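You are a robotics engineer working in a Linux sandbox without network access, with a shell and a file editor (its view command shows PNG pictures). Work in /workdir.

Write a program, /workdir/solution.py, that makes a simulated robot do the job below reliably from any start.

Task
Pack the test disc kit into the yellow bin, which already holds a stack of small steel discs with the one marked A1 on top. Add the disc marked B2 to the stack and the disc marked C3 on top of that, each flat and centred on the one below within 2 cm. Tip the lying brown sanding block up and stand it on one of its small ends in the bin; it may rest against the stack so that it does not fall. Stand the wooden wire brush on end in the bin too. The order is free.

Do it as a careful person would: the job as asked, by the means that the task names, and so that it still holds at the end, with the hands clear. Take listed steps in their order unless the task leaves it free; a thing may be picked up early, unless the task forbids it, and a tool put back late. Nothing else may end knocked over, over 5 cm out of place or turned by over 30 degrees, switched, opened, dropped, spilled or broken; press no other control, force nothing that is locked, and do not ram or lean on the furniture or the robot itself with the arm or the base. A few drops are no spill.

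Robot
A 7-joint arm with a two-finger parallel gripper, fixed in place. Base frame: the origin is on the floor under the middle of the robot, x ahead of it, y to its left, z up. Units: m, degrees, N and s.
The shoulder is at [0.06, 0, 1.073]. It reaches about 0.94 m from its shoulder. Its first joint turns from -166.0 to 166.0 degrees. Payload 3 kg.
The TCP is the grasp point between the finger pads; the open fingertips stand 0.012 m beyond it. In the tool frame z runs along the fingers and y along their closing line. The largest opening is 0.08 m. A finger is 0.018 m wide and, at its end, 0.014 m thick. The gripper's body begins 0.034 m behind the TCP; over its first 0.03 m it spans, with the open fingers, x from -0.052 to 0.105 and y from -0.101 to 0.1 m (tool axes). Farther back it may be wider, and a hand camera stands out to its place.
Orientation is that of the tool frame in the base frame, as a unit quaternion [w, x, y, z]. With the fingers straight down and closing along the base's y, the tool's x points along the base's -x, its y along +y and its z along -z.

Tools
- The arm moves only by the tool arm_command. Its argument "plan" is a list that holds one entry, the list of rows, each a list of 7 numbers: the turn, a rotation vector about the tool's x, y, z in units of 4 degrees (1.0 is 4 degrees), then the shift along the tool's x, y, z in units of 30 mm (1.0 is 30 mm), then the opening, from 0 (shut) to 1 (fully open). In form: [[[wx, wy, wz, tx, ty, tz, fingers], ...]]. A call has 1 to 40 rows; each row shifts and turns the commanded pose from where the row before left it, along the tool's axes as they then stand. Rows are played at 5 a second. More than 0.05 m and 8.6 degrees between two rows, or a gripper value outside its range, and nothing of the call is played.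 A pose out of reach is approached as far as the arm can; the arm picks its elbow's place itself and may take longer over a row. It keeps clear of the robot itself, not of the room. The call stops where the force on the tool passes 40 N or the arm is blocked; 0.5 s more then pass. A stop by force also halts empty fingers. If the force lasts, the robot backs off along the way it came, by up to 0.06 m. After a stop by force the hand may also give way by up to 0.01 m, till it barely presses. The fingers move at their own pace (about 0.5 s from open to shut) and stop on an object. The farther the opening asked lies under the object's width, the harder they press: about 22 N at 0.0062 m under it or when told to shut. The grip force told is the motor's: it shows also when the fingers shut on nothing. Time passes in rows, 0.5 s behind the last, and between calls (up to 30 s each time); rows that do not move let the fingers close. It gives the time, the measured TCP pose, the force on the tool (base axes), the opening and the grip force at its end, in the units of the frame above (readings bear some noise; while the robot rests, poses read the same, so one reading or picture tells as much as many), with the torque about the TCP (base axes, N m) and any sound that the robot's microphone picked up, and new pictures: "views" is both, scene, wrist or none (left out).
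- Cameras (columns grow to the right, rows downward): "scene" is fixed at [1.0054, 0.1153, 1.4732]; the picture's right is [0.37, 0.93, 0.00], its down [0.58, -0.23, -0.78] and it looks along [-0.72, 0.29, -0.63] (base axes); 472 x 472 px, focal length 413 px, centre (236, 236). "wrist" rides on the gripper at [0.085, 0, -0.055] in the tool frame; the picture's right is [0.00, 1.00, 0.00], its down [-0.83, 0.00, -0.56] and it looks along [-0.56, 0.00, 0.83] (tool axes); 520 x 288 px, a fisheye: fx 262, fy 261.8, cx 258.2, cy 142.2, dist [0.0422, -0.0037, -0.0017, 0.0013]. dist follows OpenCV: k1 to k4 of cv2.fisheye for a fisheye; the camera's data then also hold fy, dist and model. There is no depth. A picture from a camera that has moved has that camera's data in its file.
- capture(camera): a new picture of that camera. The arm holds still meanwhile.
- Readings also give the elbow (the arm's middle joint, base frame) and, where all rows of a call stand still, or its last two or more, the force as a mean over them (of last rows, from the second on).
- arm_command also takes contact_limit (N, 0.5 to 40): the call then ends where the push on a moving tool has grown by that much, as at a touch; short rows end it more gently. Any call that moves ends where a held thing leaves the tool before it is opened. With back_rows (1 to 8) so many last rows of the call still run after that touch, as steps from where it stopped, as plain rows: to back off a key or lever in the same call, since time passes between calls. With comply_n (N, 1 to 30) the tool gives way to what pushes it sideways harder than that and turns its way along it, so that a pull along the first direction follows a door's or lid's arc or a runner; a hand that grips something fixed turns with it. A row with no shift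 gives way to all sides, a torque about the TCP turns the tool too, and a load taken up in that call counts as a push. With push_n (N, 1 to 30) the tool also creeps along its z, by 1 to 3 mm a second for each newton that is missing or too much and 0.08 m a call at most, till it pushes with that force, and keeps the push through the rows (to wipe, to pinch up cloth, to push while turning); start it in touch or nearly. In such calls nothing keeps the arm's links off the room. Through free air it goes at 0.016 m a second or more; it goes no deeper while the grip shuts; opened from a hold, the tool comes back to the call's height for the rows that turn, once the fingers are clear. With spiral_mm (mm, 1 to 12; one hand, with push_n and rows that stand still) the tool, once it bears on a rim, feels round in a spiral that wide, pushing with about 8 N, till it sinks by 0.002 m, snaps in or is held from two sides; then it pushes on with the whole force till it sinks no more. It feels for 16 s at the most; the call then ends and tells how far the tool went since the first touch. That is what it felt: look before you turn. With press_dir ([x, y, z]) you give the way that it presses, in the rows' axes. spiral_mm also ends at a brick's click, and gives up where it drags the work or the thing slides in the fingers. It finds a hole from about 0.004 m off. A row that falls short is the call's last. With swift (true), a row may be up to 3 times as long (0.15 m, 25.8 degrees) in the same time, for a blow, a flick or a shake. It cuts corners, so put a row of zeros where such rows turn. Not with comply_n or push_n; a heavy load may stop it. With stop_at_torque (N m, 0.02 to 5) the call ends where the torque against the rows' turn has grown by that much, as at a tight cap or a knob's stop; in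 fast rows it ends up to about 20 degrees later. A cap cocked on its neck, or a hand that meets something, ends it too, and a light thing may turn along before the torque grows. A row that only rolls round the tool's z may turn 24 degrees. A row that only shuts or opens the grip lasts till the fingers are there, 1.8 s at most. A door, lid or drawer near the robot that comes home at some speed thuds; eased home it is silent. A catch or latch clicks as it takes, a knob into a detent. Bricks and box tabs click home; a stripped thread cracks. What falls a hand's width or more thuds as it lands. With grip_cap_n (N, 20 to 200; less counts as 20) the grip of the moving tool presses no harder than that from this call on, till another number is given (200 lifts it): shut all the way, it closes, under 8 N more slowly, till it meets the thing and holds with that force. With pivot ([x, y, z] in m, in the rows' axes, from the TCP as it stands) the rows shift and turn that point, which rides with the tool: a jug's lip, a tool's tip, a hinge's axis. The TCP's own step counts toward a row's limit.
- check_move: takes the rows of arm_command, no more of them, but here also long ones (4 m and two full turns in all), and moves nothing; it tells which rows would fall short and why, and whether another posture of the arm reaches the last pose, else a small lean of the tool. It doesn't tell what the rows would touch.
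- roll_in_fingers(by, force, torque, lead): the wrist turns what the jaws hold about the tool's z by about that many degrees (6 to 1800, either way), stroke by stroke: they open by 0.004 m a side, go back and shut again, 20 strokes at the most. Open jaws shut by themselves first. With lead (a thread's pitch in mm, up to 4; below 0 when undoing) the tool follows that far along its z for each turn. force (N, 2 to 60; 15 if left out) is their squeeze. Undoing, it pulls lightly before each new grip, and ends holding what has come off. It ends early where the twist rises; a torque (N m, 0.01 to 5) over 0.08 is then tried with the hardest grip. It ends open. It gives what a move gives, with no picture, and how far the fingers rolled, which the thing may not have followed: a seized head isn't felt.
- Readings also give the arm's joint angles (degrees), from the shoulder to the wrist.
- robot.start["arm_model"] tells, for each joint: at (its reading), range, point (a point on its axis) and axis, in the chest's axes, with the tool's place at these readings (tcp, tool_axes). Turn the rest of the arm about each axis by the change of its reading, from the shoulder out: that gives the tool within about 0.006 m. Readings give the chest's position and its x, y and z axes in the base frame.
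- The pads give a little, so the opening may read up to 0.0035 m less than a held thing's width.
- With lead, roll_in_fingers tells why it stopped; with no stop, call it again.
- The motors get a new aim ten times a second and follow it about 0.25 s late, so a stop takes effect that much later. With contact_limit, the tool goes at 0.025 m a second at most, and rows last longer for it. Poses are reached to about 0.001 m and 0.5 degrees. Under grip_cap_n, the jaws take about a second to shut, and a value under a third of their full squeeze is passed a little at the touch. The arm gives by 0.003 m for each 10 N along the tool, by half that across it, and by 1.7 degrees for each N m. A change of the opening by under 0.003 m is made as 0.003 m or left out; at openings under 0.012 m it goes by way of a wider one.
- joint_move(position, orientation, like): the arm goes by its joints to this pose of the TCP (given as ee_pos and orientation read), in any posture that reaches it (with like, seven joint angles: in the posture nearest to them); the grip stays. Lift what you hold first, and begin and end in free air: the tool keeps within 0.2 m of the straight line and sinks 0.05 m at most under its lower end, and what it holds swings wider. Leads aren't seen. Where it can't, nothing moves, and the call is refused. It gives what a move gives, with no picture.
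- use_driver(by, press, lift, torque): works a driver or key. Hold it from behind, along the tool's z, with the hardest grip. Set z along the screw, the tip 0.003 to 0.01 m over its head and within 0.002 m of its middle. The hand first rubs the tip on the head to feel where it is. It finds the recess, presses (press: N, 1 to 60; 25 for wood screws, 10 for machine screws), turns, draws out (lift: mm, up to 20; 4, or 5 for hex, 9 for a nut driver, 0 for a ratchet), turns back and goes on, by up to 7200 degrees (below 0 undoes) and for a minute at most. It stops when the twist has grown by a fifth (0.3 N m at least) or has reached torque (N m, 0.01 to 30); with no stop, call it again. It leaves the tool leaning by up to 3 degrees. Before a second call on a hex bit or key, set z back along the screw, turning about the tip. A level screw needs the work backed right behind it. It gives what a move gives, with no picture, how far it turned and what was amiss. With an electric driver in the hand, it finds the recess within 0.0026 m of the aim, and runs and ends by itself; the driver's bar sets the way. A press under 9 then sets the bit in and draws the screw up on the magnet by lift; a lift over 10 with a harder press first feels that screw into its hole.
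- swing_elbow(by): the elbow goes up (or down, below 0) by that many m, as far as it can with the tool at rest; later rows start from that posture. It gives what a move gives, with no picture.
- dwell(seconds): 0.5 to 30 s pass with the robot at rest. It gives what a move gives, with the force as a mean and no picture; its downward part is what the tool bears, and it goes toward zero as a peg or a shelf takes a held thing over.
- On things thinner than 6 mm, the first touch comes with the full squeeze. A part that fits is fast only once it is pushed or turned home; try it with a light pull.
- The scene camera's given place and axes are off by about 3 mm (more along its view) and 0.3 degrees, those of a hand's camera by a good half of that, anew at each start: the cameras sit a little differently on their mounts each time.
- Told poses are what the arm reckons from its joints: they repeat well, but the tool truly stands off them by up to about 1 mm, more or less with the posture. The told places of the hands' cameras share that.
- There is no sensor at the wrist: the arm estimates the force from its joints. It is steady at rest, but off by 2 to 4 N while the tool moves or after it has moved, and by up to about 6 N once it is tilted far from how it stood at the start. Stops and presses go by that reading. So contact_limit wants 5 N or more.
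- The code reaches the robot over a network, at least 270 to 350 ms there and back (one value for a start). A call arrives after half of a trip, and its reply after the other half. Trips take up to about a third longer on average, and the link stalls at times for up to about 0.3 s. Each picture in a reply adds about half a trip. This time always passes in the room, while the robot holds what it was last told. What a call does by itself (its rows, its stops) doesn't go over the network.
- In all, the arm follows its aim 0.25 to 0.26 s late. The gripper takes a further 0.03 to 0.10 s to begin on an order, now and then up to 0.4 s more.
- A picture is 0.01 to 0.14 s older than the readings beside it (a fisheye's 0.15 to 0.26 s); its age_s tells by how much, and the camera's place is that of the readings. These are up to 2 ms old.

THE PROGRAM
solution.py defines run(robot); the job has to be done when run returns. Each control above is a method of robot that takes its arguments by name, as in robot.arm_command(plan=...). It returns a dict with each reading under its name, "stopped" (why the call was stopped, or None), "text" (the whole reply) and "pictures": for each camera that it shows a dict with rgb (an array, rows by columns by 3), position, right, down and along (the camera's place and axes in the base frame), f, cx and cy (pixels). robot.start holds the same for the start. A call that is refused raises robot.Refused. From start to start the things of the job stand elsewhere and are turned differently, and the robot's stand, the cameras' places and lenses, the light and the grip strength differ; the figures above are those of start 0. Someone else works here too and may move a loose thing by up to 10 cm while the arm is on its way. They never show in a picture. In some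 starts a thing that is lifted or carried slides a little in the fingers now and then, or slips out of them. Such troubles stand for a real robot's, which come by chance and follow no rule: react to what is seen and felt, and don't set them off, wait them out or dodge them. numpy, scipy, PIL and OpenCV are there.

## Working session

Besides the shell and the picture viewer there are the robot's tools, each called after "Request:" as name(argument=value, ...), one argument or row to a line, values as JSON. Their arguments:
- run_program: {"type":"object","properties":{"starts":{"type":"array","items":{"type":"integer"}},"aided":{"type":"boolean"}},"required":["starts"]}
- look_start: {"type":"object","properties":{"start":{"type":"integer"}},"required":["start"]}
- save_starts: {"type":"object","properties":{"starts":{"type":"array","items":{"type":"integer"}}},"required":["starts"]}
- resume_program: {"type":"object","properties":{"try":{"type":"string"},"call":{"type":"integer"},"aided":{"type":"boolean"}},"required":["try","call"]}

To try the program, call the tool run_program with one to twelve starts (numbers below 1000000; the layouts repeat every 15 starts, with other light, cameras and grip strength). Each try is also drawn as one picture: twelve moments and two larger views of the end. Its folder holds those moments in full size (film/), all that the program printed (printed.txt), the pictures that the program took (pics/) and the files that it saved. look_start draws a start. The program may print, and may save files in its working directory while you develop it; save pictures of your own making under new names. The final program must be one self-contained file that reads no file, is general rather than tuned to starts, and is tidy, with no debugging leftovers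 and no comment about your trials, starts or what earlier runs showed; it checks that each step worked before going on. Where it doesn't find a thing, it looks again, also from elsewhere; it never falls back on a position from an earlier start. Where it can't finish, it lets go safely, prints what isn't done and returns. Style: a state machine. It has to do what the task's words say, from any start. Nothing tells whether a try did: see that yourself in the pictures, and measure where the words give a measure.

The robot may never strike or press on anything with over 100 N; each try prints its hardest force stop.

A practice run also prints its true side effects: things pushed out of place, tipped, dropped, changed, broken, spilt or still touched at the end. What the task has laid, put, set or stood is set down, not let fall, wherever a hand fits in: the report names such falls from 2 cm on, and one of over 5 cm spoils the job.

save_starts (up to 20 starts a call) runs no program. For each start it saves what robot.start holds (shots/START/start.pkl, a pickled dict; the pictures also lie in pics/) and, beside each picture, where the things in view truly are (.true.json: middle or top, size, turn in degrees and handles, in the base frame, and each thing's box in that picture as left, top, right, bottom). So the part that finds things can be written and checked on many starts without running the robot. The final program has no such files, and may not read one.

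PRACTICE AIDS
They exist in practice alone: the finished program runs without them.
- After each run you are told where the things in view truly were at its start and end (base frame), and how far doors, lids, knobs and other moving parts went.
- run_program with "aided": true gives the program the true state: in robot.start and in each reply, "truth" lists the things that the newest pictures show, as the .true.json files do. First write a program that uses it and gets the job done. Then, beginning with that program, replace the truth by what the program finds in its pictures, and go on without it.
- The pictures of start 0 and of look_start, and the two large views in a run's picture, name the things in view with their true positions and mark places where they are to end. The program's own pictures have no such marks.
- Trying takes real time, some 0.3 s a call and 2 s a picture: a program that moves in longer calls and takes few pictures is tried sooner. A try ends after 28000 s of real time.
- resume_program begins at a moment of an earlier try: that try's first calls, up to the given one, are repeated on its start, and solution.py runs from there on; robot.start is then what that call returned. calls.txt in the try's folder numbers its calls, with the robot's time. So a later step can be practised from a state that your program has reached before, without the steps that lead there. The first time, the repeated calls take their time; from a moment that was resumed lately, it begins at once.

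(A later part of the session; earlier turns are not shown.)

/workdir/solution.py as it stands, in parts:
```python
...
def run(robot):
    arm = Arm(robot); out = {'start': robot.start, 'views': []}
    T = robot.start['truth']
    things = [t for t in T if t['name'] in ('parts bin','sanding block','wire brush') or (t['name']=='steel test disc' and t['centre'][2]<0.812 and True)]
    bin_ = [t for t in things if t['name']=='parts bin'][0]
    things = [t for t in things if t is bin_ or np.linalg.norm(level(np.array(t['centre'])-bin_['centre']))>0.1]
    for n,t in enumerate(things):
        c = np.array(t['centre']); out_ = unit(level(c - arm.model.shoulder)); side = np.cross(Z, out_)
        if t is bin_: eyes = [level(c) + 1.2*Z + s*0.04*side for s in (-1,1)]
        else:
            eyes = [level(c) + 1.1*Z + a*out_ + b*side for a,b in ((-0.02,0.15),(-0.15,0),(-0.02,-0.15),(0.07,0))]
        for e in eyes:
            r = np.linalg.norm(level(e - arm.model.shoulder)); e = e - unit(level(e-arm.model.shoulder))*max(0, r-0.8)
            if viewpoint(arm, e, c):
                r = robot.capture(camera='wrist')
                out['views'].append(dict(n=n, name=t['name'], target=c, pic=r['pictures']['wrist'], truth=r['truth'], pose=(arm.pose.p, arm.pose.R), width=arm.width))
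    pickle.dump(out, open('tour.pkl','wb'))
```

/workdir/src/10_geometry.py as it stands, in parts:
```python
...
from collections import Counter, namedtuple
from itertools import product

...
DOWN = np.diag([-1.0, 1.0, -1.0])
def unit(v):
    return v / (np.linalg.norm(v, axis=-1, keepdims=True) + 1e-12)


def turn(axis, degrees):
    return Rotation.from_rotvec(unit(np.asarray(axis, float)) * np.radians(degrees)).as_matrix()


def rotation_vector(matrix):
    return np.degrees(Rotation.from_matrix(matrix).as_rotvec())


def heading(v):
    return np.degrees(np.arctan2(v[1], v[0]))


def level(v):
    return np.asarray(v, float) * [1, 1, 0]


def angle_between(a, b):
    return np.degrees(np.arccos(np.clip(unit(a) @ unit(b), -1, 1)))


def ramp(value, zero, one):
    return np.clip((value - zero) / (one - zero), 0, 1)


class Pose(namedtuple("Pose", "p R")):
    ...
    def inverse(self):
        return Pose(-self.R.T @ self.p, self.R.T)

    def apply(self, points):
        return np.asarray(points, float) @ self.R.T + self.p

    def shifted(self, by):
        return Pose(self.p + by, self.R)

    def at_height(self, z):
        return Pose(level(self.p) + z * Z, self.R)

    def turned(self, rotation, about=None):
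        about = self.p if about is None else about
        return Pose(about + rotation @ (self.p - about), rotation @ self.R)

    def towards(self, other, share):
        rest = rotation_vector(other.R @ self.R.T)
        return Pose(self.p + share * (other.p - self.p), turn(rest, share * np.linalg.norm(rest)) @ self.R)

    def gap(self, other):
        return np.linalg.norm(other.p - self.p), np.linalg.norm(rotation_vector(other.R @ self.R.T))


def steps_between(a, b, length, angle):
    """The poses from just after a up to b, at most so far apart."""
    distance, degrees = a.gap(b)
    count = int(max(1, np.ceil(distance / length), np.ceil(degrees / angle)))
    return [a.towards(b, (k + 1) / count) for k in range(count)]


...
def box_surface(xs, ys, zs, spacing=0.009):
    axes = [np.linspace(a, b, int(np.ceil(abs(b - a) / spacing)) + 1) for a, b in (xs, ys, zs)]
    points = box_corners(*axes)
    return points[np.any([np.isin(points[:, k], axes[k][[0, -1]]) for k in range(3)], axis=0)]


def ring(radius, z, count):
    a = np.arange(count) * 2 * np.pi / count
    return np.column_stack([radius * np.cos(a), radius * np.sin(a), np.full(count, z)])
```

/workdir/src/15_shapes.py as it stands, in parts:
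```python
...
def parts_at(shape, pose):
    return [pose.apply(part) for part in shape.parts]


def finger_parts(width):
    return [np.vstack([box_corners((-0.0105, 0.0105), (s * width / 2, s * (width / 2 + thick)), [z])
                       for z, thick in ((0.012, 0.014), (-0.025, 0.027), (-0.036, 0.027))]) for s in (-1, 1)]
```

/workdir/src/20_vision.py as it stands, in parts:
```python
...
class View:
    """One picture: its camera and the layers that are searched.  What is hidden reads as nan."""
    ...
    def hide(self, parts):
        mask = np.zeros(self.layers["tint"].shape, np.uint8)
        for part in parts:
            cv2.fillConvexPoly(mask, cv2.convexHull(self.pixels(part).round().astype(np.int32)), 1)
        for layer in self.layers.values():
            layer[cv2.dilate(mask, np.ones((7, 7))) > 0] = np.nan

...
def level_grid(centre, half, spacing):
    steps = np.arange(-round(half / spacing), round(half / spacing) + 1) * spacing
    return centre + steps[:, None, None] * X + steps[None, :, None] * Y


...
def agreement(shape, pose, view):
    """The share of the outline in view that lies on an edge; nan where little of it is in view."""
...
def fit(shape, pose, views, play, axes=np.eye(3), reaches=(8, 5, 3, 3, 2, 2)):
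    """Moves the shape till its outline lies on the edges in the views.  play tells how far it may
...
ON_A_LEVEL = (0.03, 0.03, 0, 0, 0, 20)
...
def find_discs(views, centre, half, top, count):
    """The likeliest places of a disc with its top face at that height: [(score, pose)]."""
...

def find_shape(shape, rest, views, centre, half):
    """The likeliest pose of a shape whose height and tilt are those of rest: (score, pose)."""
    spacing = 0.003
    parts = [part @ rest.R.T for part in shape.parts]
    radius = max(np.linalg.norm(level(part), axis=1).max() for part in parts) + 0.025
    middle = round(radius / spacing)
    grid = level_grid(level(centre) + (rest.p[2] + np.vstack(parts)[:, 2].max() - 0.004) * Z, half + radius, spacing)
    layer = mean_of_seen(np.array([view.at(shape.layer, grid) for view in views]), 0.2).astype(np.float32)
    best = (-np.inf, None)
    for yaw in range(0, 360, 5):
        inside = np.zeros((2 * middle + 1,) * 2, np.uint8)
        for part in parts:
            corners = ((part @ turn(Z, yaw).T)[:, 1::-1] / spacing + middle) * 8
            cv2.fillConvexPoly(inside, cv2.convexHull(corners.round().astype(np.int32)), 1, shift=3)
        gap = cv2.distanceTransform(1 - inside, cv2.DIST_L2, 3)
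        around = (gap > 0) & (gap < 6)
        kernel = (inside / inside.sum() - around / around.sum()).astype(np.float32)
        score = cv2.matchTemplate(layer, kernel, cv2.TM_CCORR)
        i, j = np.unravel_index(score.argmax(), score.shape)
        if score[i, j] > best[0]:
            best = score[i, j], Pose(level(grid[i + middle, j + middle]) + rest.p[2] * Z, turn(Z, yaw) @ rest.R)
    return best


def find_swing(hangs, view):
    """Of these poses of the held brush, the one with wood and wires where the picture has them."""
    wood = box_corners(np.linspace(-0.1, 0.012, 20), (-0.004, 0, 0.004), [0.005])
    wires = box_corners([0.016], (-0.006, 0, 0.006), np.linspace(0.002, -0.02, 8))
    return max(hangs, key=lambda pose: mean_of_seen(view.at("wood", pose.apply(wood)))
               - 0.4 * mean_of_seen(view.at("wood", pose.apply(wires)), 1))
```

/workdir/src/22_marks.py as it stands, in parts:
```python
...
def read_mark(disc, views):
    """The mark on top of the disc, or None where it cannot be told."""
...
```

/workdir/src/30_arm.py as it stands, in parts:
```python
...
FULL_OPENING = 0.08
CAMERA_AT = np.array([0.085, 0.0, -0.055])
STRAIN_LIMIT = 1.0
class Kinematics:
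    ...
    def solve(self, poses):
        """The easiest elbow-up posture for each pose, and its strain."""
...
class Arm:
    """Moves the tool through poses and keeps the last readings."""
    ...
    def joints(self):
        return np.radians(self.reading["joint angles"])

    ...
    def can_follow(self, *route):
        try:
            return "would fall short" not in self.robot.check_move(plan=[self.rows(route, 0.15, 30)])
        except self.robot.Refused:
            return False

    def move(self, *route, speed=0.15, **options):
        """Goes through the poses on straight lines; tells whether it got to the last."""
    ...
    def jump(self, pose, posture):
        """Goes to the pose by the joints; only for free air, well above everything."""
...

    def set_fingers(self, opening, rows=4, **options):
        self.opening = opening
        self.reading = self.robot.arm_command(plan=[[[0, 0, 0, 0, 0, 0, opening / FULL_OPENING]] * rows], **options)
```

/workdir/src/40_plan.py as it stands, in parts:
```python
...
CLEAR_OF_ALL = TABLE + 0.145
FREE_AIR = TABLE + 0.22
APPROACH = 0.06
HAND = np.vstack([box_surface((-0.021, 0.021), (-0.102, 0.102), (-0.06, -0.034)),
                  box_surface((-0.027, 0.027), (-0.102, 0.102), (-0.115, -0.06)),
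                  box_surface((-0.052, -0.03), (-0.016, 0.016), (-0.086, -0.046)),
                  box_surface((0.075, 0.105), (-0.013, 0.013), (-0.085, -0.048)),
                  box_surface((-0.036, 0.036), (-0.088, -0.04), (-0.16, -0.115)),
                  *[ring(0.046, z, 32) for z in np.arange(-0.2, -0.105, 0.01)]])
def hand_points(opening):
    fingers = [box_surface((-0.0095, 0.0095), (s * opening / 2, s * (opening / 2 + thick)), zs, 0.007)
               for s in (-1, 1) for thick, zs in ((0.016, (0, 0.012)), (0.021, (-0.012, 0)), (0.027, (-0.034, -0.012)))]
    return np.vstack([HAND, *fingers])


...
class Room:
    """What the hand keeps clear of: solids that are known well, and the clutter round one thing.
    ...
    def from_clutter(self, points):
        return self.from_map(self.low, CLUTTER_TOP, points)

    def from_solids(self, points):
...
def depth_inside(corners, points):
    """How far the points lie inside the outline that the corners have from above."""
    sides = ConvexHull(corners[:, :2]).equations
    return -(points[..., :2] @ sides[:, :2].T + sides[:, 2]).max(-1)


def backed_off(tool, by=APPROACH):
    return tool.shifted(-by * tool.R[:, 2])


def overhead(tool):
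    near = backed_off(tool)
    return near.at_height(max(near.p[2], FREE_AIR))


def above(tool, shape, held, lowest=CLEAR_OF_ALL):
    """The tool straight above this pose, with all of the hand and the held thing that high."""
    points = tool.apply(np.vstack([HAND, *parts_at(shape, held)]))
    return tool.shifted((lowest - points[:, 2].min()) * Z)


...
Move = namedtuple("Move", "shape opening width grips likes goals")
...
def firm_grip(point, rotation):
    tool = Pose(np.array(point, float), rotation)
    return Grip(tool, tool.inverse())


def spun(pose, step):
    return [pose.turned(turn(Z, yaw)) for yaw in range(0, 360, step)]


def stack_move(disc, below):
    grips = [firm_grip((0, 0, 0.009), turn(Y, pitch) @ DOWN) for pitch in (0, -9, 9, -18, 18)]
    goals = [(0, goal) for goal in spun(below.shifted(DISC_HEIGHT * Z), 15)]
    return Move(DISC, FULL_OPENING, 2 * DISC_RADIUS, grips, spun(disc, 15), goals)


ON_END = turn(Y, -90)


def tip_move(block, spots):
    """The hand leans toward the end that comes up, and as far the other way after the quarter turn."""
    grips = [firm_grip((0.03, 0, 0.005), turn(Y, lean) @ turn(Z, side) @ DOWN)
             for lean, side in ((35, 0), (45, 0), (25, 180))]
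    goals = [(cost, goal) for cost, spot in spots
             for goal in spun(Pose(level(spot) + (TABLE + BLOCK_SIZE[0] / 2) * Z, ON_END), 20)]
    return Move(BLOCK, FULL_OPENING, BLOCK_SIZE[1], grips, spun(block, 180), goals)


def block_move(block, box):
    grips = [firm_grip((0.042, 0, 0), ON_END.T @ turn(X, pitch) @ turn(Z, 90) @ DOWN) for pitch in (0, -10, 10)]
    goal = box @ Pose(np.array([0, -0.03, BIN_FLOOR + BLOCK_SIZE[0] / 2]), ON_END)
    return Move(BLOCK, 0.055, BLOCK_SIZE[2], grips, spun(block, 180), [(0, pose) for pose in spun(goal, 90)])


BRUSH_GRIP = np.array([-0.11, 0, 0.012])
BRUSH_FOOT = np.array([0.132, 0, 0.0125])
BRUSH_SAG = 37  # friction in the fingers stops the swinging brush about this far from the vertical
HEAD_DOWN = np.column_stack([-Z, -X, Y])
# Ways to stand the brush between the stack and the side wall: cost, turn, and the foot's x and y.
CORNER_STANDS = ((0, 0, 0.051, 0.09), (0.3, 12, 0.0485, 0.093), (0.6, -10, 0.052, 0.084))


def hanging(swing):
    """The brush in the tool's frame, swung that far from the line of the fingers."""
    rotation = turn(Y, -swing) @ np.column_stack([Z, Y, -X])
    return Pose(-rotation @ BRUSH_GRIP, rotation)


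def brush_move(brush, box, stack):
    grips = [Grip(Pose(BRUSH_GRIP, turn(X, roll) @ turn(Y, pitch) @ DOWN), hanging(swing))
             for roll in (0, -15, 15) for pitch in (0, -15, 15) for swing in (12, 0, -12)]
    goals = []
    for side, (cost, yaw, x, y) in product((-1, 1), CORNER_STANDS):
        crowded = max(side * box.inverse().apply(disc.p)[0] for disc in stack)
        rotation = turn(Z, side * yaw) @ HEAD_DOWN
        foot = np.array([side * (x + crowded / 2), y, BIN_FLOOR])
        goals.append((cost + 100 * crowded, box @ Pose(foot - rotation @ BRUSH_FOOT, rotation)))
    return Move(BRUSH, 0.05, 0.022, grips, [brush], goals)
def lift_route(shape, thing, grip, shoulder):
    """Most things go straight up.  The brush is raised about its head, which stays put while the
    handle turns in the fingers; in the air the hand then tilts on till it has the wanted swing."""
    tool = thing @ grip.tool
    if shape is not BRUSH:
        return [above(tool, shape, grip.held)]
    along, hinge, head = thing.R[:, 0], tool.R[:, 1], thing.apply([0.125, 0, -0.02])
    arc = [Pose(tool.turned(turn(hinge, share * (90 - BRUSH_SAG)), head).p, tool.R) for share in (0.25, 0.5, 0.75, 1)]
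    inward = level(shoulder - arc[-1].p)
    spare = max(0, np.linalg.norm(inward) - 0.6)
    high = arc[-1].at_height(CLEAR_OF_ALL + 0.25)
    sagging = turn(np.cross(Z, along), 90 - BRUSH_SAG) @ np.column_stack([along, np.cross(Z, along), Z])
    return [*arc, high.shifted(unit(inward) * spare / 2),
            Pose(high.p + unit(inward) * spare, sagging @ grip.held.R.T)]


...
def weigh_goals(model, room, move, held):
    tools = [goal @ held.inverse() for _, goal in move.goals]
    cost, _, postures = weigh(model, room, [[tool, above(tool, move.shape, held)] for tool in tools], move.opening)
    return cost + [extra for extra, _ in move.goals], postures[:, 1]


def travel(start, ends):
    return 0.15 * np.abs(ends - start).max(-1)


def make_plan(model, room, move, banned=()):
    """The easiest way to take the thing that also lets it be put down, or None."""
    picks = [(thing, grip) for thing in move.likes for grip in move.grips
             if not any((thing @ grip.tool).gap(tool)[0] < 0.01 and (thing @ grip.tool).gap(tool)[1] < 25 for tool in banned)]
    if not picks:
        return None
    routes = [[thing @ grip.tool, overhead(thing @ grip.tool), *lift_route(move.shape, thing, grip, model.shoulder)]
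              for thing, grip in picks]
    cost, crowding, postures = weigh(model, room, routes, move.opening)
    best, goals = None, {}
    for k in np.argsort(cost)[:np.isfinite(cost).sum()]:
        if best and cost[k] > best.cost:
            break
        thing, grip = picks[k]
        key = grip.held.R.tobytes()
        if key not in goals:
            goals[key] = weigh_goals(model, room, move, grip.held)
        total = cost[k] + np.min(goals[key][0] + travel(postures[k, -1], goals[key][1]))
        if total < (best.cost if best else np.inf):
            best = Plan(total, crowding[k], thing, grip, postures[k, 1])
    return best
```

```bash
cd /workdir && python3 - <<'EOF'
s=open('src/10_geometry.py').read()
s=s.replace("from itertools import product","from enum import Enum, auto\nfrom itertools import product")
open('src/10_geometry.py','w').write(s)

s=open('src/20_vision.py').read()
s=s.replace('''def find_shape(shape, rest, views, centre, half):
    """The likeliest pose of a shape whose height and tilt are those of rest: (score, pose)."""
    spacing = 0.003
''','''def find_shape(shape, rest, views, centre, half):
    """The likeliest poses of a shape whose height and tilt are those of rest: [(score, pose)]."""
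    if shape is DISC:
        return find_discs(views, centre, half, rest.p[2] + DISC_HEIGHT / 2, 4)
    spacing = 0.003
''').replace("    return best\n","    return [best]\n")
s+='''
def locate(shape, rests, views, centre, half=0.13):
    """The poses near centre at which the shape's outline fits the views, the best first."""
    poses = [pose for rest in rests for score, pose in find_shape(shape, rest, views, centre, half) if score > 0.3]
    if shape is BIN or shape is BRUSH:
        poses += [pose.turned(turn(Z, 180)) for pose in poses]
    poses = [fit(shape, pose, views, ON_A_LEVEL) for pose in poses]
    scores = np.array([fits(shape, pose, views) for pose in poses])
    return [poses[k] for k in np.argsort(-scores) if scores[k] > 0.72]

'''
open('src/20_vision.py','w').write(s)

s=open('src/30_arm.py').read()
s=s.replace('''    def set_fingers(''','''    def feel(self, *route, speed=0.025, limit=8):
        """A slow move that ends at the first touch."""
        return self.move(*route, speed=speed, contact_limit=limit)

    def set_fingers(''')
open('src/30_arm.py','w').write(s)

s=open('src/40_plan.py').read()
s=s.replace('''def above(tool, shape, held, lowest=CLEAR_OF_ALL):
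    """The tool straight above this pose, with all of the hand and the held thing that high."""
    points = tool.apply(np.vstack([HAND, *parts_at(shape, held)]))
    return tool.shifted((lowest - points[:, 2].min()) * Z)
''','''def above(tool, load, lowest=CLEAR_OF_ALL):
    """The tool at this pose or straight above it, with all of the hand and its load that high."""
    points = tool.apply(np.vstack([HAND, *finger_parts(FULL_OPENING), *load]))
    return tool.shifted(max(0, lowest - points[:, 2].min()) * Z)
''')
s=s.replace("above(tool, shape, grip.held)","above(tool, parts_at(shape, grip.held))").replace("above(tool, move.shape, held)","above(tool, parts_at(move.shape, held))")
s=s.replace('''    near = backed_off(tool)
    return near.at_height(max(near.p[2], FREE_AIR))''','''    return above(backed_off(tool), (), FREE_AIR)''')
s=s.replace("FREE_AIR = TABLE + 0.22","FREE_AIR = CLEAR_OF_ALL + 0.05")
a=s.index("def tip_move"); b=s.index("def block_move")
s=s[:a]+'''def tip_move(block, spots):
    """The hand leans toward the end that comes up, and as far the other way after the quarter turn."""
    flat = abs(block.R[2, 2]) > 0.7
    width, height = BLOCK_SIZE[[1, 2] if flat else [2, 1]]
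    upright = np.eye(3) if flat else ON_SIDE.T
    grips = [firm_grip(upright @ [0.03, 0, height / 2 - 0.01], upright @ turn(Y, lean) @ turn(Z, side) @ DOWN)
             for lean, side in ((35, 0), (45, 0), (25, 180))]
    goals = [(cost, goal) for cost, spot in spots
             for goal in spun(Pose(level(spot) + (TABLE + BLOCK_SIZE[0] / 2) * Z, ON_END), 20)]
    return Move(BLOCK, min(FULL_OPENING, width + 0.025), width, grips, spun(block, 180), goals)


def free_spots(room, block, table):
    """Places near the block where it can stand: on the table, clear of things, away from the edge."""
    spots = level_grid(level(block.p) + (TABLE + 0.01) * Z, 0.12, 0.03).reshape(-1, 3)
    space = np.minimum(room.from_clutter(spots), room.from_solids(spots))
    inside, away = depth_inside(table, spots), np.linalg.norm(level(spots - block.p), axis=1)
    cost = ramp(space, 0.12, 0.04) + ramp(inside, 0.1, 0.02) + 2 * away
    usable = np.flatnonzero((away < 0.001) | ((space > 0.05) & (inside > 0.04)))
    return [(cost[k], spots[k]) for k in usable[np.argsort(cost[usable])[:8]]]


def drag_move(room, block, table):
    """Draws the lying block, with the fingertips on its top, to where the hand has room to tip it."""
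    tipping, body = tip_move(block, []), box_surface(*np.column_stack([-BLOCK_SIZE, BLOCK_SIZE]) * 0.45)
    hand, goals = hand_points(tipping.opening), []
    for shift, yaw in product([offset for radius in (0.04, 0.08, 0.12) for offset in ring(radius, 0, 12)], (0, -30, 30)):
        goal = block.turned(turn(Z, yaw)).shifted(shift)
        way = np.vstack([pose.apply(body) for pose in steps_between(block, goal, 0.02, 10)])
        if depth_inside(table, goal.p) > 0.035 and min(room.from_clutter(way).min(), room.from_solids(way).min()) > 0:
            crowding = min(room.crowding([like @ grip.tool], hand) for like in spun(goal, 180) for grip in tipping.grips)
            goals.append((3 * crowding + 4 * np.linalg.norm(shift) + abs(yaw) / 100, goal))
    tips = (block.p[2] - TABLE + 0.012) * Z
    grips = [firm_grip(block.R.T @ tips, block.R.T @ turn(Z, heading(block.R[:, 0]) + yaw) @ DOWN) for yaw in (-90, 90)]
    return Move(BLOCK, 0.055, 0, grips, [block], sorted(goals, key=lambda goal: goal[0])[:6])


'''+s[b:]
s=s.replace("ON_END = turn(Y, -90)","ON_END, ON_SIDE = turn(Y, -90), turn(X, 90)")
s=s.replace('''    if not picks:
        return None''','''    if not picks or not move.goals:
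        return None''')
open('src/40_plan.py','w').write(s)
EOF
cat > src/45_eyes.py <<'EOF'

# ---------------------------------------------------------------------------- taking pictures


class Eyes:
    def __init__(self, arm):
        self.arm, self.mount_error = arm, np.zeros(3)

    def scene(self, hidden=()):
        return View(self.arm.robot.capture(camera="scene")["pictures"]["scene"], hidden)

    def wrist(self):
        fingers = [self.arm.pose.apply(part) for part in finger_parts(self.arm.width)]
        return View(self.arm.robot.capture(camera="wrist")["pictures"]["wrist"], fingers, self.mount_error)

    def look(self, target, offset, lowest, rolls=range(0, 360, 30)):
        """A wrist view of the target from about that offset, with the hand no lower than lowest."""
        arm = self.arm
        outward = level(target + offset - arm.model.shoulder)
        for reach in (0.78, 0.68, 0.55):
            eye = target + offset - unit(outward) * max(0, np.linalg.norm(outward) - reach)
            ahead, poses = unit(target - eye), []
            for roll in rolls:
                side = unit(np.cross(ahead, turn(Z, roll) @ X))
                rotation = np.column_stack([np.cross(side, ahead), side, ahead]) @ turn(Y, 28)
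                poses.append(above(Pose(eye - rotation @ CAMERA_AT, rotation), (), lowest))
            postures, strain = arm.model.solve(poses)
            for k in np.argsort(strain + travel(arm.joints, postures))[:3]:
                if strain[k] < STRAIN_LIMIT and self.rise(lowest) and arm.jump(poses[k], postures[k]):
                    return self.wrist()
        return None

    def rise(self, lowest):
        """Lifts the empty hand into free air, drawing it in a little where straight up is out of reach."""
        arm = self.arm
        goal = above(arm.pose, (), lowest)
        if goal.gap(arm.pose)[0] < 0.01:
            return True
        inward = unit(level(arm.model.shoulder - goal.p))
        goals = [goal.shifted(inward * by) for by in (0, 0.04, 0.1)]
        return arm.move(next((goal for goal in goals if arm.can_follow(goal)), goals[-1]))

    def calibrate(self, disc, views):
        """Finds how far the wrist camera is off its told place, from views of one disc with the hand
        turned different ways.  Returns the disc's true pose."""
        seen = [fit(DISC, disc, [view], (0.01, 0.01, 0.01, 0, 0, 0)) for view in views]
        good = [(view, pose) for view, pose in zip(views, seen) if agreement(DISC, pose, view) > 0.8]
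        if len(good) < 3:
            return disc
        rows = np.vstack([np.hstack([np.eye(3)[:, :2], -view.axes.T]) for view, _ in good])
        misses = np.concatenate([pose.p - disc.p for _, pose in good])
        answer = np.linalg.solve(rows.T @ rows + np.diag([0, 0, 0.1, 0.1, 0.5]), rows.T @ misses)
        self.mount_error = self.mount_error + answer[2:]
        for view in views:
            view.eye = view.eye + answer[2:] @ view.axes
        return disc.shifted(np.append(answer[:2], 0))

EOF
cat > src/50_job.py <<'EOF'

# ---------------------------------------------------------------------------- the job

ITEMS = {"B2": DISC, "C3": DISC, "block": BLOCK, "brush": BRUSH}
UNDER = {"B2": "A1", "C3": "B2"}
TASKS = {"B2": "disc B2 is not on the stack", "C3": "disc C3 is not on the stack",
         "block": "the sanding block does not stand in the bin", "brush": "the wire brush does not stand in the bin"}
MAX_SETBACKS = 8
WORK_AREA = np.array([0.4, 0.4, TABLE])


class State(Enum):
    SURVEY = auto()
    CHOOSE = auto()
    FIND = auto()
    PLAN = auto()
    DRAG = auto()
    GRASP = auto()
    LIFT = auto()
    CARRY = auto()
    SET_DOWN = auto()
    PUT_BACK = auto()
    CHECK = auto()
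    FINISH = auto()
    END = auto()


class Job:
    """Each state is the method of its name and returns the next state."""

    def __init__(self, robot):
        self.robot, self.arm = robot, Arm(robot)
        self.eyes = Eyes(self.arm)
        self.box = None                                 # the bin's pose
        self.packed = {}                                # poses in the bin's frame, by name
        self.places = {item: [] for item in ITEMS}      # where to look first for each item
        self.table = []                                 # points known to lie over the table
        self.setbacks = Counter()
        self.item = self.thing = self.views = self.room = self.move = self.chosen = self.held = self.goal = None
        self.banned = []

    def run(self):
        state = State.SURVEY
        while state is not State.END:
            state = getattr(self, state.name.lower())()

    # ---- what is known

    @property
    def shape(self):
        return ITEMS[self.item]

    def solids(self):
        inside = [(ITEMS.get(name, DISC), self.box @ pose) for name, pose in self.packed.items()]
        return [(BIN, self.box), *inside] if self.box else []

    def free_air(self):
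        return max([FREE_AIR] + [np.vstack(parts_at(*solid))[:, 2].max() + 0.07 for solid in self.solids()])

    def in_bin(self, point):
        return depth_inside(self.box.apply(BIN.parts[0]), point) > 0

    def holding(self):
        return abs(self.arm.width - self.move.width) < 0.006

    def rests(self, item, point):
        """The heights and tilts at which the item may be at rest there."""
        ground = TABLE + BIN_FLOOR * self.in_bin(point)
        if ITEMS[item] is DISC:
            on_stack = [self.box.p[2] + self.packed[UNDER[item]].p[2] + DISC_HEIGHT] if self.in_bin(point) else []
            return [Pose(z * Z, np.eye(3)) for z in [ground + DISC_HEIGHT / 2, *on_stack]]
        if ITEMS[item] is BLOCK:
            return [Pose((ground + height / 2) * Z, tilt) for height, tilt in zip(BLOCK_SIZE, (ON_END, ON_SIDE, np.eye(3)))]
        return [Pose((ground + 0.02) * Z, np.eye(3))]

    def setback(self, reason, then):
        print(f"{self.item or 'bin'}: {reason}")
        self.setbacks[self.item] += 1
        return then

    # ---- looking

    def look(self, target, offset, **options):
        return self.eyes.look(target, offset, self.free_air(), **options)

    def look_from_both_sides(self, target, side, height):
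        views = [self.look(target, way * side + height * Z) for way in (-1, 1)]
        return [view for view in views if view]

    def wide_views(self):
        """The scene camera's view, then wrist views from high up all over the work area."""
        yield self.eyes.scene()
        for offset in [np.zeros(3), *ring(0.27, 0, 6)]:
            view = self.look(WORK_AREA + offset, 0.45 * Z)
            if view:
                yield view

    def candidates(self, item, view):
        """Points outside the bin where the view may show the item."""
        found = find_shape(ITEMS[item], self.rests(item, np.full(3, np.inf))[-1], [view], WORK_AREA, 0.6)
        return [pose.p for score, pose in found if score > 0.36 and not self.in_bin(pose.p)]

    def hints(self):
        yield from list(self.places[self.item])
        for view in self.wide_views():
            view.hide([self.box.apply(np.vstack(BIN.parts))] + [part for s in self.solids() for part in parts_at(*s)])
            yield from self.candidates(self.item, view)

    def identify(self, disc, view):
        """Reads the disc's mark, from nearer by where the first view does not show it clearly."""
        mark = read_mark(disc, [view])
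        if mark is None and self.arm.feel(above(self.arm.pose.shifted(-0.1 * Z), (), self.free_air() - 0.055)):
            mark = read_mark(disc, [self.eyes.wrist()])
        return mark

    def measure_hold(self):
        """Finds how the thing sits in the fingers; returns the view, with that thing blanked out."""
        view, tool = self.eyes.wrist(), self.arm.pose
        guess = tool @ self.held
        if self.shape is BRUSH:
            pivot = (self.held @ Pose(BRUSH_GRIP, np.eye(3))).p
            guess = find_swing([tool @ hanging(swing).shifted(pivot) for swing in range(-45, 60)], view)
        spin = 0 if self.shape is DISC else 2
        seen = fit(self.shape, guess, [view], (0.005, 0.001, 0.004, 1, 3, spin), tool.R, (16, 10, 6, 3, 3, 2, 2))
        if fits(self.shape, seen, [view]) > 0.6:
            self.held = tool.inverse() @ seen
        view.hide(parts_at(self.shape, tool @ self.held) + [(tool @ self.held).apply(BRISTLES)] * (self.shape is BRUSH))
        return view

    def follow_bin(self, views):
        """Updates the bin's pose; false where the views do not show it near where it was."""
        box = fit(BIN, self.box, views, (0.004, 0.004, 0, 0, 0, 2))
        if fits(BIN, box, views) < 0.6:
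            return False
        if box.gap(self.box)[0] > 0.004 or box.gap(self.box)[1] > 2:
            self.box = box
        return True

    # ---- states

    def survey(self):
        for wide in self.wide_views():
            score, rough = find_shape(BIN, Pose((TABLE - BIN_RIM / 2) * Z, np.eye(3)), [wide], WORK_AREA, 0.6)[0]
            view = self.look(rough.p + BIN_RIM * Z, 0.4 * Z) if score > 0.25 else None
            found = locate(BIN, [Pose(TABLE * Z, np.eye(3))], [view], rough.p) if view else []
            if found:
                self.box = found[0]
                break
        else:
            return State.FINISH
        if self.packed:
            return State.CHECK
        tops = [Pose((TABLE + BIN_FLOOR + (count - 0.5) * DISC_HEIGHT) * Z, np.eye(3)) for count in range(2, 6)]
        stacks = [disc for disc in locate(DISC, tops, [view], self.box.p) if self.in_bin(disc.p)]
        if not stacks:
            return self.setback("no stack seen", State.SURVEY if self.setbacks[None] < 2 else State.FINISH)
        views = [self.look(stacks[0].p, 0.23 * Z, rolls=(roll - 20, roll, roll + 20)) for roll in range(0, 360, 90)]
        views = [view, *[view for view in views if view]]
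        stack = fit(DISC, stacks[0], views, (0.01, 0.01, 0.02, 0, 0, 0))
        stack = stack.at_height(min([top.p[2] for top in tops], key=lambda z: abs(z - stack.p[2])))
        stack = self.eyes.calibrate(stack, views)
        self.box = fit(BIN, self.box, views, ON_A_LEVEL)
        self.packed["A1"] = self.box.inverse() @ stack
        self.table += list(self.box.apply(BIN.parts[0]))
        first = View(self.robot.start["pictures"]["scene"])
        self.places = {item: self.candidates(item, first) for item in ITEMS}
        return State.CHOOSE

    def choose(self):
        for item in ITEMS:
            if item not in self.packed and UNDER.get(item, "A1") in self.packed and self.setbacks[item] < MAX_SETBACKS:
                if item != self.item:
                    self.item, self.banned = item, []
                return State.FIND
        return State.FINISH

    def find(self):
        self.arm.opening = FULL_OPENING
        tried = []
        for hint in self.hints():
            if any(np.linalg.norm(level(hint - point)) < 0.03 for point in tried):
                continue
            tried.append(hint)
            view = self.look(level(hint) + (TABLE + 0.02) * Z, (0.29 if self.shape is DISC else 0.34) * Z)
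            for thing in locate(self.shape, self.rests(self.item, hint), [view], hint) if view else []:
                mark = self.identify(thing, view) if self.shape is DISC else self.item
                if mark:
                    self.places[mark] = [thing.p]
                    self.table += list(np.vstack(parts_at(self.shape, thing)))
                    tried.append(thing.p)
                if mark == self.item:
                    self.thing, self.views = thing, [view]
                    return State.PLAN
        self.places[self.item] = []
        self.setbacks[self.item] += 3
        return self.setback("not found", State.CHECK)

    def plan(self):
        centre = self.thing.apply(BRUSH_GRIP / 2) if self.shape is BRUSH else self.thing.p
        side = np.cross(Z, unit(level(centre - self.arm.model.shoulder)))
        views = self.look_from_both_sides(centre, 0.1 * side, 0.35)
        thing = fit(self.shape, self.thing, views + self.views, ON_A_LEVEL)
        if not views or not max(agreement(self.shape, thing, view) for view in views) > 0.65:
            return self.setback("no longer where it was seen", State.CHOOSE)
        self.thing, self.room = thing, Room(self.solids(), views + self.views, self.shape, thing)
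        self.move = self.move_for(thing)
        self.chosen = make_plan(self.arm.model, self.room, self.move, self.banned)
        lying_block = self.shape is BLOCK and abs(thing.R[2, 0]) < 0.5
        if lying_block and (not self.chosen or self.chosen.crowding > 1.2):
            drag = drag_move(self.room, thing, np.array(self.table))
            way = make_plan(self.arm.model, self.room, drag)
            if way and (not self.chosen or (way.cost < self.chosen.cost and self.setbacks[self.item] < 2)):
                self.move, self.chosen = drag, way
                return State.DRAG
        if self.chosen:
            return State.GRASP
        self.banned = []
        self.setbacks[self.item] += 2
        return self.setback("no room for the hand", State.CHOOSE)

    def move_for(self, thing):
        if self.shape is DISC:
            return stack_move(thing, self.box @ self.packed[UNDER[self.item]])
        if self.shape is BRUSH:
            return brush_move(thing, self.box, [pose for shape, pose in self.solids() if shape is DISC])
        if abs(thing.R[2, 0]) > 0.5:
            return block_move(thing, self.box)
        return tip_move(thing, free_spots(self.room, thing, np.array(self.table)))

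    def approach(self):
        """Brings the open hand close to the thing and looks once more; the tool's pose for the grip."""
        arm, thing, grip = self.arm, self.chosen.thing, self.chosen.grip
        tool = thing @ grip.tool
        arm.set_fingers(self.move.opening)
        high = above(overhead(tool), (), self.free_air())
        if not (self.eyes.rise(self.free_air()) and arm.jump(high, self.chosen.posture) and arm.feel(backed_off(tool))):
            self.banned.append(tool)
            return None
        view = self.eyes.wrist()
        seen = fit(self.shape, thing, [view], (0.005, 0.005, 0, 0, 0, 0 if self.shape is DISC else 3),
                   reaches=(14, 8, 5, 3, 2, 2))
        if fits(self.shape, seen, [view]) < 0.6 or seen.gap(thing)[0] > 0.012:
            return None
        if self.shape is DISC and read_mark(seen, [view]) not in (None, self.item):
            return None
        self.thing = seen
        return seen @ grip.tool

    def withdraw(self):
        """Takes the open hand back along the fingers and then up."""
        self.arm.move(backed_off(self.arm.pose), speed=0.08)
        self.eyes.rise(self.free_air())

    def drag(self):
        arm, tool = self.arm, self.approach()
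        if tool is None:
            return self.setback("could not get at it", State.CHOOSE)
        cost, _ = weigh_goals(arm.model, self.room, self.move, self.chosen.grip.held)
        goal = self.move.goals[cost.argmin()][1]
        arm.feel(backed_off(tool, 0.01))
        arm.feel(backed_off(tool, -0.006), speed=0.012, limit=6)
        if abs(arm.pose.p[2] - tool.p[2]) < 0.005:
            arm.move((goal @ self.chosen.grip.tool).at_height(arm.pose.p[2]), speed=0.04, push_n=8)
            self.places[self.item] = [goal.p]
        self.withdraw()
        return self.setback("drawn into the open", State.CHOOSE)

    def grasp(self):
        arm, tool = self.arm, self.approach()
        if tool is None:
            return self.setback("could not get at it, or it has moved", State.CHOOSE)
        if not arm.feel(backed_off(tool, APPROACH - 0.005), tool):
            self.banned.append(tool)
            self.withdraw()
            return self.setback("the hand met something", State.CHOOSE)
        arm.set_fingers(0, rows=8, grip_cap_n=20 if self.shape is BRUSH else 200)
        if self.holding():
            return State.LIFT
        arm.set_fingers(self.move.opening)
        self.withdraw()
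        return self.setback("missed", State.CHOOSE)

    def lost(self):
        self.places[self.item] = [self.arm.pose.apply(self.held.p)]
        self.arm.set_fingers(self.move.opening)
        return self.setback("slipped out of the fingers", State.CHOOSE)

    def lift(self):
        self.held = self.chosen.grip.held
        self.arm.move(*lift_route(self.shape, self.thing, self.chosen.grip, self.arm.model.shoulder), speed=0.1)
        if not self.holding():
            return self.lost()
        self.measure_hold()
        return State.CARRY

    def transport(self, hover, posture):
        """Carries the load to the pose, turning the short or the long way round, else by the joints."""
        arm = self.arm
        height = max(arm.pose.p[2], hover.p[2])
        start, end = arm.pose.at_height(height), hover.at_height(height)
        extra = -360 * np.sign(rotation_vector(end.R @ start.R.T)[2])
        long_way = [start.towards(end, share).turned(turn(Z, extra * share)) for share in np.arange(1, 13) / 12]
        for route in ([start, end, hover], [start, *long_way, hover]):
            if arm.can_follow(*route):
                return arm.move(*route)
        return arm.move(start.shifted(0.06 * Z)) and arm.jump(end.shifted(0.06 * Z), posture) and arm.move(hover)

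    def carry(self):
        arm = self.arm
        cost, postures = weigh_goals(arm.model, self.room, self.move, self.held)
        if not np.isfinite(cost).any():
            return self.setback("cannot be put down as it is held", State.PUT_BACK)
        best = np.argmin(cost + travel(arm.joints, postures))
        self.goal = self.move.goals[best][1]
        arrived = self.transport(self.hover(), postures[best])
        if not self.holding():
            return self.lost()
        if not arrived:
            self.move.goals.pop(best)
            return self.setback("could not be carried there", State.CARRY if self.move.goals else State.PUT_BACK)
        view, box = self.measure_hold(), self.box
        if self.in_bin(self.goal.p):
            if not self.follow_bin([view]):
                return self.setback("the bin is not where it was", State.PUT_BACK)
            self.goal = self.box @ (box.inverse() @ self.goal)
        return State.SET_DOWN

    def hover(self):
        return above(self.goal @ self.held.inverse(), parts_at(self.shape, self.held))

    def set_down(self):
        arm, goal = self.arm, self.goal
        route = [goal.shifted(0.012 * Z)]
        if self.shape is BRUSH:
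            goal = goal.turned(turn(-self.box.R[:, 0], 9), goal.apply(BRUSH_FOOT) + 0.055 * Z)
            goal = goal.shifted((self.box.p[2] + BIN_FLOOR - goal.apply(BRUSH_FOOT)[2]) * Z)
            route = [self.goal.shifted(0.02 * Z), goal.shifted(0.012 * Z)]
        tool = goal @ self.held.inverse()
        clear = arm.move(self.hover(), speed=0.06) and arm.feel(*[pose @ self.held.inverse() for pose in route], limit=6)
        landed = clear and not arm.feel(tool.shifted(-0.012 * Z), speed=0.012, limit=5)
        if not self.holding():
            return self.lost()
        if not landed:
            arm.move(self.hover(), speed=0.06)
            self.measure_hold()
            return self.setback("did not land where it should",
                                State.CARRY if self.setbacks[self.item] < MAX_SETBACKS else State.PUT_BACK)
        self.goal = arm.pose @ self.held
        arm.set_fingers(self.move.opening, rows=6)
        self.withdraw()
        self.places[self.item], self.banned = [goal.p], []
        if not self.in_bin(goal.p):
            return State.CHOOSE
        self.packed[self.item] = self.box.inverse() @ goal
        return State.CHECK

    def put_back(self):
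        arm, grip = self.arm, self.chosen.grip
        *low, high = lift_route(self.shape, self.thing, grip, arm.model.shoulder)
        self.transport(high, arm.model.solve([high])[0][0])
        arm.feel(*low[::-1], self.thing @ grip.tool, limit=12)
        arm.set_fingers(self.move.opening, rows=6)
        self.withdraw()
        self.banned.append(self.thing @ grip.tool)
        return State.CHECK

    def check(self):
        """Looks into the bin and keeps as packed only what stands there as it should."""
        views = self.look_from_both_sides(self.box.apply([0, 0.02, 0.1]), 0.09 * self.box.R[:, 0], 0.28)
        if not self.follow_bin(views):
            return self.setback("the bin has moved", State.SURVEY if self.setbacks[self.item] < MAX_SETBACKS else State.FINISH)
        for item in [item for item in ITEMS if item in self.packed and not (item == "B2" and "C3" in self.packed)]:
            pose = self.seen_packed(item, views)
            if pose:
                self.packed[item] = self.box.inverse() @ pose
            else:
                self.places[item] = [self.box.apply(self.packed.pop(item).p)]
                self.item = item
                self.setback("does not stand as it should", None)
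        return State.CHOOSE

    def seen_packed(self, item, views):
        shape, pose = ITEMS[item], self.box @ self.packed[item]
        if shape is DISC:
            below = self.box @ self.packed[UNDER[item]]
            found = locate(DISC, [pose], views, pose.p, 0.06)
            return found[0] if found and np.linalg.norm(level(found[0].p - below.p)) < 0.012 else None
        guesses, most = [pose], 15
        if shape is BRUSH:
            foot, most = pose.apply(BRUSH_FOOT), 25
            guesses = [pose.turned(self.box.R @ turn(X, -back) @ turn(Y, aside) @ self.box.R.T, foot)
                       for back, aside in product((0, 5, 10), (-4, 0, 4))]
        seen = max([fit(shape, guess, views, (0.008, 0.008, 0.002, 4, 4, 8)) for guess in guesses],
                   key=lambda guess: fits(shape, guess, views))
        lean = angle_between(seen.R[:, 0], np.sign(seen.R[2, 0]) * Z)
        return seen if fits(shape, seen, views) > 0.5 and lean < most else None

    def finish(self):
        self.eyes.rise(self.free_air())
        undone = [task for item, task in TASKS.items() if item not in self.packed]
        print("Not done: " + "; ".join(undone) + "." if undone else "The kit is packed.")
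        return State.END


def run(robot):
    Job(robot).run()
EOF
cat > dev/harness.py <<'EOF'


# ================= dev harness (never in the final file) =================
import pickle as _pickle, time as _time, traceback as _tb


class _Rec:
    def __init__(s, robot):
        s._r, s.start, s.Refused, s.log, s.truth = robot, robot.start, robot.Refused, [], {}
        s.out = open('trace.txt', 'w'); s.note(robot.start)
    def note(s, r):
        if r.get('truth'): s.truth = r['truth']
    def say(s, *a):
        print(*a, file=s.out, flush=True)
    def __getattr__(s, name):
        def call(**k):
            try: r = getattr(s._r, name)(**k)
            except s.Refused as e:
                s.log.append((name, k, str(e))); s.say('   ', len(s.log), name, 'REFUSED', str(e)[:150]); raise
            s.log.append((name, k, r)); s.note(r)
            if r.get('stopped'): s.say('   ', len(s.log), name, 'STOP', r['stopped'][:110], r.get('ee_pos'), r.get('force'), r.get('gripper_width'))
            if 'sound' in r: s.say('   ', len(s.log), 'SOUND', r['sound'])
            return r
        return call


_NAMES = {'disc': 'steel test disc', 'bin': 'parts bin'}


def _miss(rec, shape, pose):
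    c = [np.array(o['centre']) for o in rec.truth if o['name'] == _NAMES.get(shape.name, shape.name)]
    p = pose.p + (0.062 * Z if shape is BIN else 0)
    return np.round(1000 * (p - min(c, key=lambda a: np.linalg.norm(a - p))), 1).tolist() if c else ''


def run(robot):
    rec = _Rec(robot); job = Job(rec); state = State.SURVEY; t0 = _time.time()
    global fits
    plain = fits
    seen = []
    def fits(shape, pose, views):
        v = plain(shape, pose, views); seen.append(f'{shape.name[:3]}{v:.2f}'); return v
    try:
        while state is not State.END:
            del seen[:]
            nxt = getattr(job, state.name.lower())(); extra = ''
            if state is State.SURVEY and job.box: extra = f'mount {np.round(1000 * job.eyes.mount_error, 1)} bin {_miss(rec, BIN, job.box)} A1 {"A1" in job.packed and _miss(rec, DISC, job.box @ job.packed["A1"])}'
            if state in (State.FIND, State.PLAN, State.GRASP) and job.thing: extra = f'miss {_miss(rec, job.shape, job.thing)} w {job.arm.width}'
            if state is State.PLAN and job.chosen: extra += f' cost {job.chosen.cost:.2f} crowd {job.chosen.crowding:.2f} lean {angle_between((job.chosen.thing @ job.chosen.grip.tool).R[:, 2], -Z):.0f}'
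            if state in (State.LIFT, State.CARRY):
                d = job.held @ job.chosen.grip.held.inverse()
                extra = f'miss {_miss(rec, job.shape, job.arm.pose @ job.held)} slid {np.round(1000 * (job.held.p - job.chosen.grip.held.p), 1)} {np.round(rotation_vector(d.R), 1)} w {job.arm.width}'
            if state is State.CHECK: extra = ' '.join(f'{k} {np.round(1000 * v.p).tolist()} {_miss(rec, ITEMS.get(k, DISC), job.box @ v)}' for k, v in job.packed.items() if k == job.item)
            if state is not State.CHOOSE: rec.say(len(rec.log), f't={job.arm.reading["clock"]:.0f}', job.item, state.name, '->', nxt.name, extra, ' '.join(seen[-6:]))
            state = nxt
    except Exception:
        rec.say(_tb.format_exc()); print(_tb.format_exc()[-600:])
    rec.say('real', round(_time.time() - t0))
    _pickle.dump((robot.start, rec.log), open('rec.pkl', 'wb'))
EOF
cat > build.sh <<'EOF'
#!/bin/sh
cd /workdir
cat src/*.py > solution.py
[ "$1" = dev ] && cat dev/harness.py >> solution.py
python3 -m py_compile solution.py && wc -l solution.py
EOF
chmod +x build.sh; ./build.sh dev
```

```text
1334 solution.py
```

Request:
run_program(
  starts=[0],
  aided=true,
)

```text
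start 0: the program ran to its end; ended at 343 s after 172 calls; force stops 0; side effects: none; picture: runs/018_start0/film.png
truly, at the start (base frame, m): steel test disc middle [0.44, 0.745, 0.81], turned 133.0 degrees; steel test disc middle [0.109, 0.595, 0.874], turned 89.0 degrees; steel test disc middle [0.327, 0.554, 0.81], turned -151.0 degrees; sanding block middle [0.578, 0.247, 0.815], turned -180.0 degrees; parts bin middle [0.11, 0.665, 0.862], turned 179.0 degrees; wire brush middle [0.528, 0.513, 0.82], turned -157.0 degrees; steel test disc middle [0.109, 0.595, 0.854], turned 89.0 degrees; steel test disc middle [0.109, 0.595, 0.834], turned 89.0 degrees
truly, at the end (base frame, m): steel test disc middle [0.108, 0.592, 0.894], turned -62.0 degrees; steel test disc middle [0.109, 0.595, 0.874], turned 89.0 degrees; steel test disc middle [0.108, 0.592, 0.914], turned -152.0 degrees; sanding block middle [0.109, 0.696, 0.859], turned 94.0 degrees; parts bin middle [0.11, 0.665, 0.862], turned 179.0 degrees; wire brush middle [0.056, 0.566, 0.936], turned 93.0 degrees; steel test disc middle [0.109, 0.595, 0.854], turned 89.0 degrees; steel test disc middle [0.109, 0.595, 0.834], turned 89.0 degrees; steel test disc middle [0.109, 0.595, 0.814], turned 89.0 degrees
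truly, parts that move: kitchen scale tare button slides from 0 (shut) to 2 (open) mm: -0 at the start, -0 to -0 on the way, -0 at the end; mould cleaner bottle trigger turns from 0 (shut) to 20 (open) degrees: -0 at the start, -0 to -0 on the way, -0 at the end
solution.py:632: RuntimeWarning: invalid value encountered in matmul
  return -(points[..., :2] @ sides[:, :2].T + sides[:, 2]).max(-1)
block: could not get at it, or it has moved
The kit is packed.
```

```bash
cd /workdir && cat runs/018_start0/trace.txt; wc -l src/*
```

```text
21 t=36 None SURVEY -> CHOOSE mount [ 0.2  0.4 -3.8] bin [-0.4, -0.4, 0.0] A1 [-0.9, -1.4, 0.0] bin0.77 bin0.98 dis0.87 dis1.00 dis1.00 dis1.00
23 t=41 B2 FIND -> PLAN miss [-0.6, -0.1, 0.0] w 0.08 dis0.98
27 t=47 B2 PLAN -> GRASP miss [-1.0, 0.1, 0.0] w 0.08 cost 2.90 crowd 0.72 lean 18 
33 t=67 B2 GRASP -> LIFT miss [-0.4, -1.3, 0.0] w 0.0676 dis1.00
35 t=70 B2 LIFT -> CARRY miss [-0.6, -2.3, 0.5] slid [-0.9  0.3 -0.5] [-0.1 -0.2 -0. ] w 0.0676 dis1.00
39 t=79 B2 CARRY -> SET_DOWN miss [0.2, 1.2, 0.1] slid [ 0.2 -0.2  0.9] [ 0.   0.2 -0. ] w 0.0676 dis1.00 bin0.74
    42 arm_command STOP stopped in row 8: the force on the tool changed by as much as was asked; the commanded pose now lies on the ro [0.1086, 0.5936, 0.9035] [-1.4, 1.3, -8.6] 0.0676
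46 t=92 B2 SET_DOWN -> CHECK  
50 t=96 B2 CHECK -> CHOOSE B2 [0.0, 74.0, 94.0] [-0.3, -1.4, 0.0] bin0.94 dis1.00
54 t=101 C3 FIND -> PLAN miss [0.6, 0.7, 0.0] w 0.0797 dis1.00
58 t=106 C3 PLAN -> GRASP miss [0.0, 0.4, 0.0] w 0.0797 cost 0.70 crowd 0.04 lean 0 
64 t=126 C3 GRASP -> LIFT miss [-0.2, 1.0, 0.0] w 0.0676 dis1.00
66 t=129 C3 LIFT -> CARRY miss [-0.5, 0.9, 0.9] slid [-1.2  0.3 -1.4] [0.1 0.3 0. ] w 0.0676 dis0.95
69 t=133 C3 CARRY -> SET_DOWN miss [-0.9, -0.9, 1.4] slid [ 1.1  0.3 -1.7] [-0.2 -1.2 -0. ] w 0.0676 dis0.96 bin0.73
    72 arm_command STOP stopped in row 8: the force on the tool changed by as much as was asked; the commanded pose now lies on the ro [0.1076, 0.5924, 0.9225] [-1.4, 0.1, -5.6] 0.0676
76 t=144 C3 SET_DOWN -> CHECK  
80 t=149 C3 CHECK -> CHOOSE C3 [0.0, 74.0, 114.0] [-0.3, -1.4, 0.0] bin0.92 dis1.00
82 t=153 block FIND -> PLAN miss [0.1, -0.3, 0.0] w 0.0797 san0.53 san0.47 san1.00
86 t=158 block PLAN -> GRASP miss [0.1, -0.1, 0.0] w 0.0797 cost 1.76 crowd 0.12 lean 25 
90 t=173 block GRASP -> CHOOSE miss [-58.9, 32.9, 0.0] w 0.0797 san0.01
94 t=178 block FIND -> PLAN miss [-0.1, 0.2, 0.0] w 0.0797 san0.53 san0.48 san1.00
98 t=184 block PLAN -> GRASP miss [0.0, 0.1, 0.0] w 0.0797 cost 2.45 crowd 0.65 lean 25 
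104 t=205 block GRASP -> LIFT miss [-2.1, 0.4, 0.0] w 0.0617 san1.00
106 t=207 block LIFT -> CARRY miss [0.4, -1.2, 1.3] slid [ 2.4  1.3 -2.3] [0.6 1.6 0.1] w 0.0617 san0.91
109 t=214 block CARRY -> SET_DOWN miss [-1.2, 0.8, 1.7] slid [ 2.7  0.5 -1.6] [-0.1  1.7 -0.1] w 0.0617 san0.99
    112 arm_command STOP stopped in row 6: the force on the tool changed by as much as was asked; the commanded pose now lies on the ro [0.5443, 0.3075, 0.8837] [-4.0, 1.8, -2.7] 0.0617
116 t=230 block SET_DOWN -> CHOOSE  
118 t=232 block FIND -> PLAN miss [-0.3, -0.5, 0.0] w 0.0797 san1.00 san0.65 san0.35
122 t=237 block PLAN -> GRASP miss [-0.2, -0.5, 0.0] w 0.0797 cost 0.62 crowd 0.00 lean 0 
128 t=251 block GRASP -> LIFT miss [-0.0, -0.4, 0.0] w 0.0298 san1.00
130 t=254 block LIFT -> CARRY miss [0.2, -0.2, -1.3] slid [-0.6 -0.4  0.7] [-0.6 -0.3 -0.3] w 0.0298 san1.00
133 t=260 block CARRY -> SET_DOWN miss [-0.1, -1.6, 1.0] slid [ 1.3 -0.5 -1.8] [-0.5  0.   0.1] w 0.0298 san1.00 bin0.90
    136 arm_command STOP stopped in row 6: the force on the tool changed by as much as was asked; the commanded pose now lies on the ro [0.1088, 0.6963, 0.8999] [-1.9, -1.4, -1.1] 0.0298
140 t=275 block SET_DOWN -> CHECK  
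144 t=280 block CHECK -> CHOOSE block [1.0, -31.0, 60.0] [0.6, -0.1, 0.7] bin0.94 dis1.00 san1.00 san1.00
146 t=283 brush FIND -> PLAN miss [0.6, -0.5, 0.0] w 0.0546 wir1.00 wir0.61
150 t=291 brush PLAN -> GRASP miss [0.7, -0.6, 0.0] w 0.0546 cost 0.91 crowd 0.04 lean 15 
156 t=309 brush GRASP -> LIFT miss [0.7, -0.2, 0.0] w 0.0226 wir1.00
158 t=315 brush LIFT -> CARRY miss [3.9, 0.3, 3.9] slid [24.5  0.   0.8] [ 0.3 10.8  0. ] w 0.0226 wir0.79
161 t=321 brush CARRY -> SET_DOWN miss [0.1, 0.5, 5.8] slid [23.9 -0.   0.4] [ 0.3 10.2  0.1] w 0.0226 wir0.84 bin1.00
    164 arm_command STOP stopped in row 5: the force on the tool changed by as much as was asked; the commanded pose now lies on the ro [0.0546, 0.5443, 1.0492] [0.5, -0.9, 0.0] 0.0226
166 t=335 brush SET_DOWN -> CHECK  
172 t=342 brush CHECK -> CHOOSE brush [51.0, 100.0, 137.0] [0.1, -0.4, 1.2] wir0.74 wir0.73 wir0.71 wir0.72 wir0.71 wir0.77
172 t=342 brush FINISH -> END  
real 990
  102 src/10_geometry.py
   43 src/15_shapes.py
  229 src/20_vision.py
   40 src/22_marks.py
  130 src/30_arm.py
  268 src/40_plan.py
   57 src/45_eyes.py
  406 src/50_job.py
 1275 total
```

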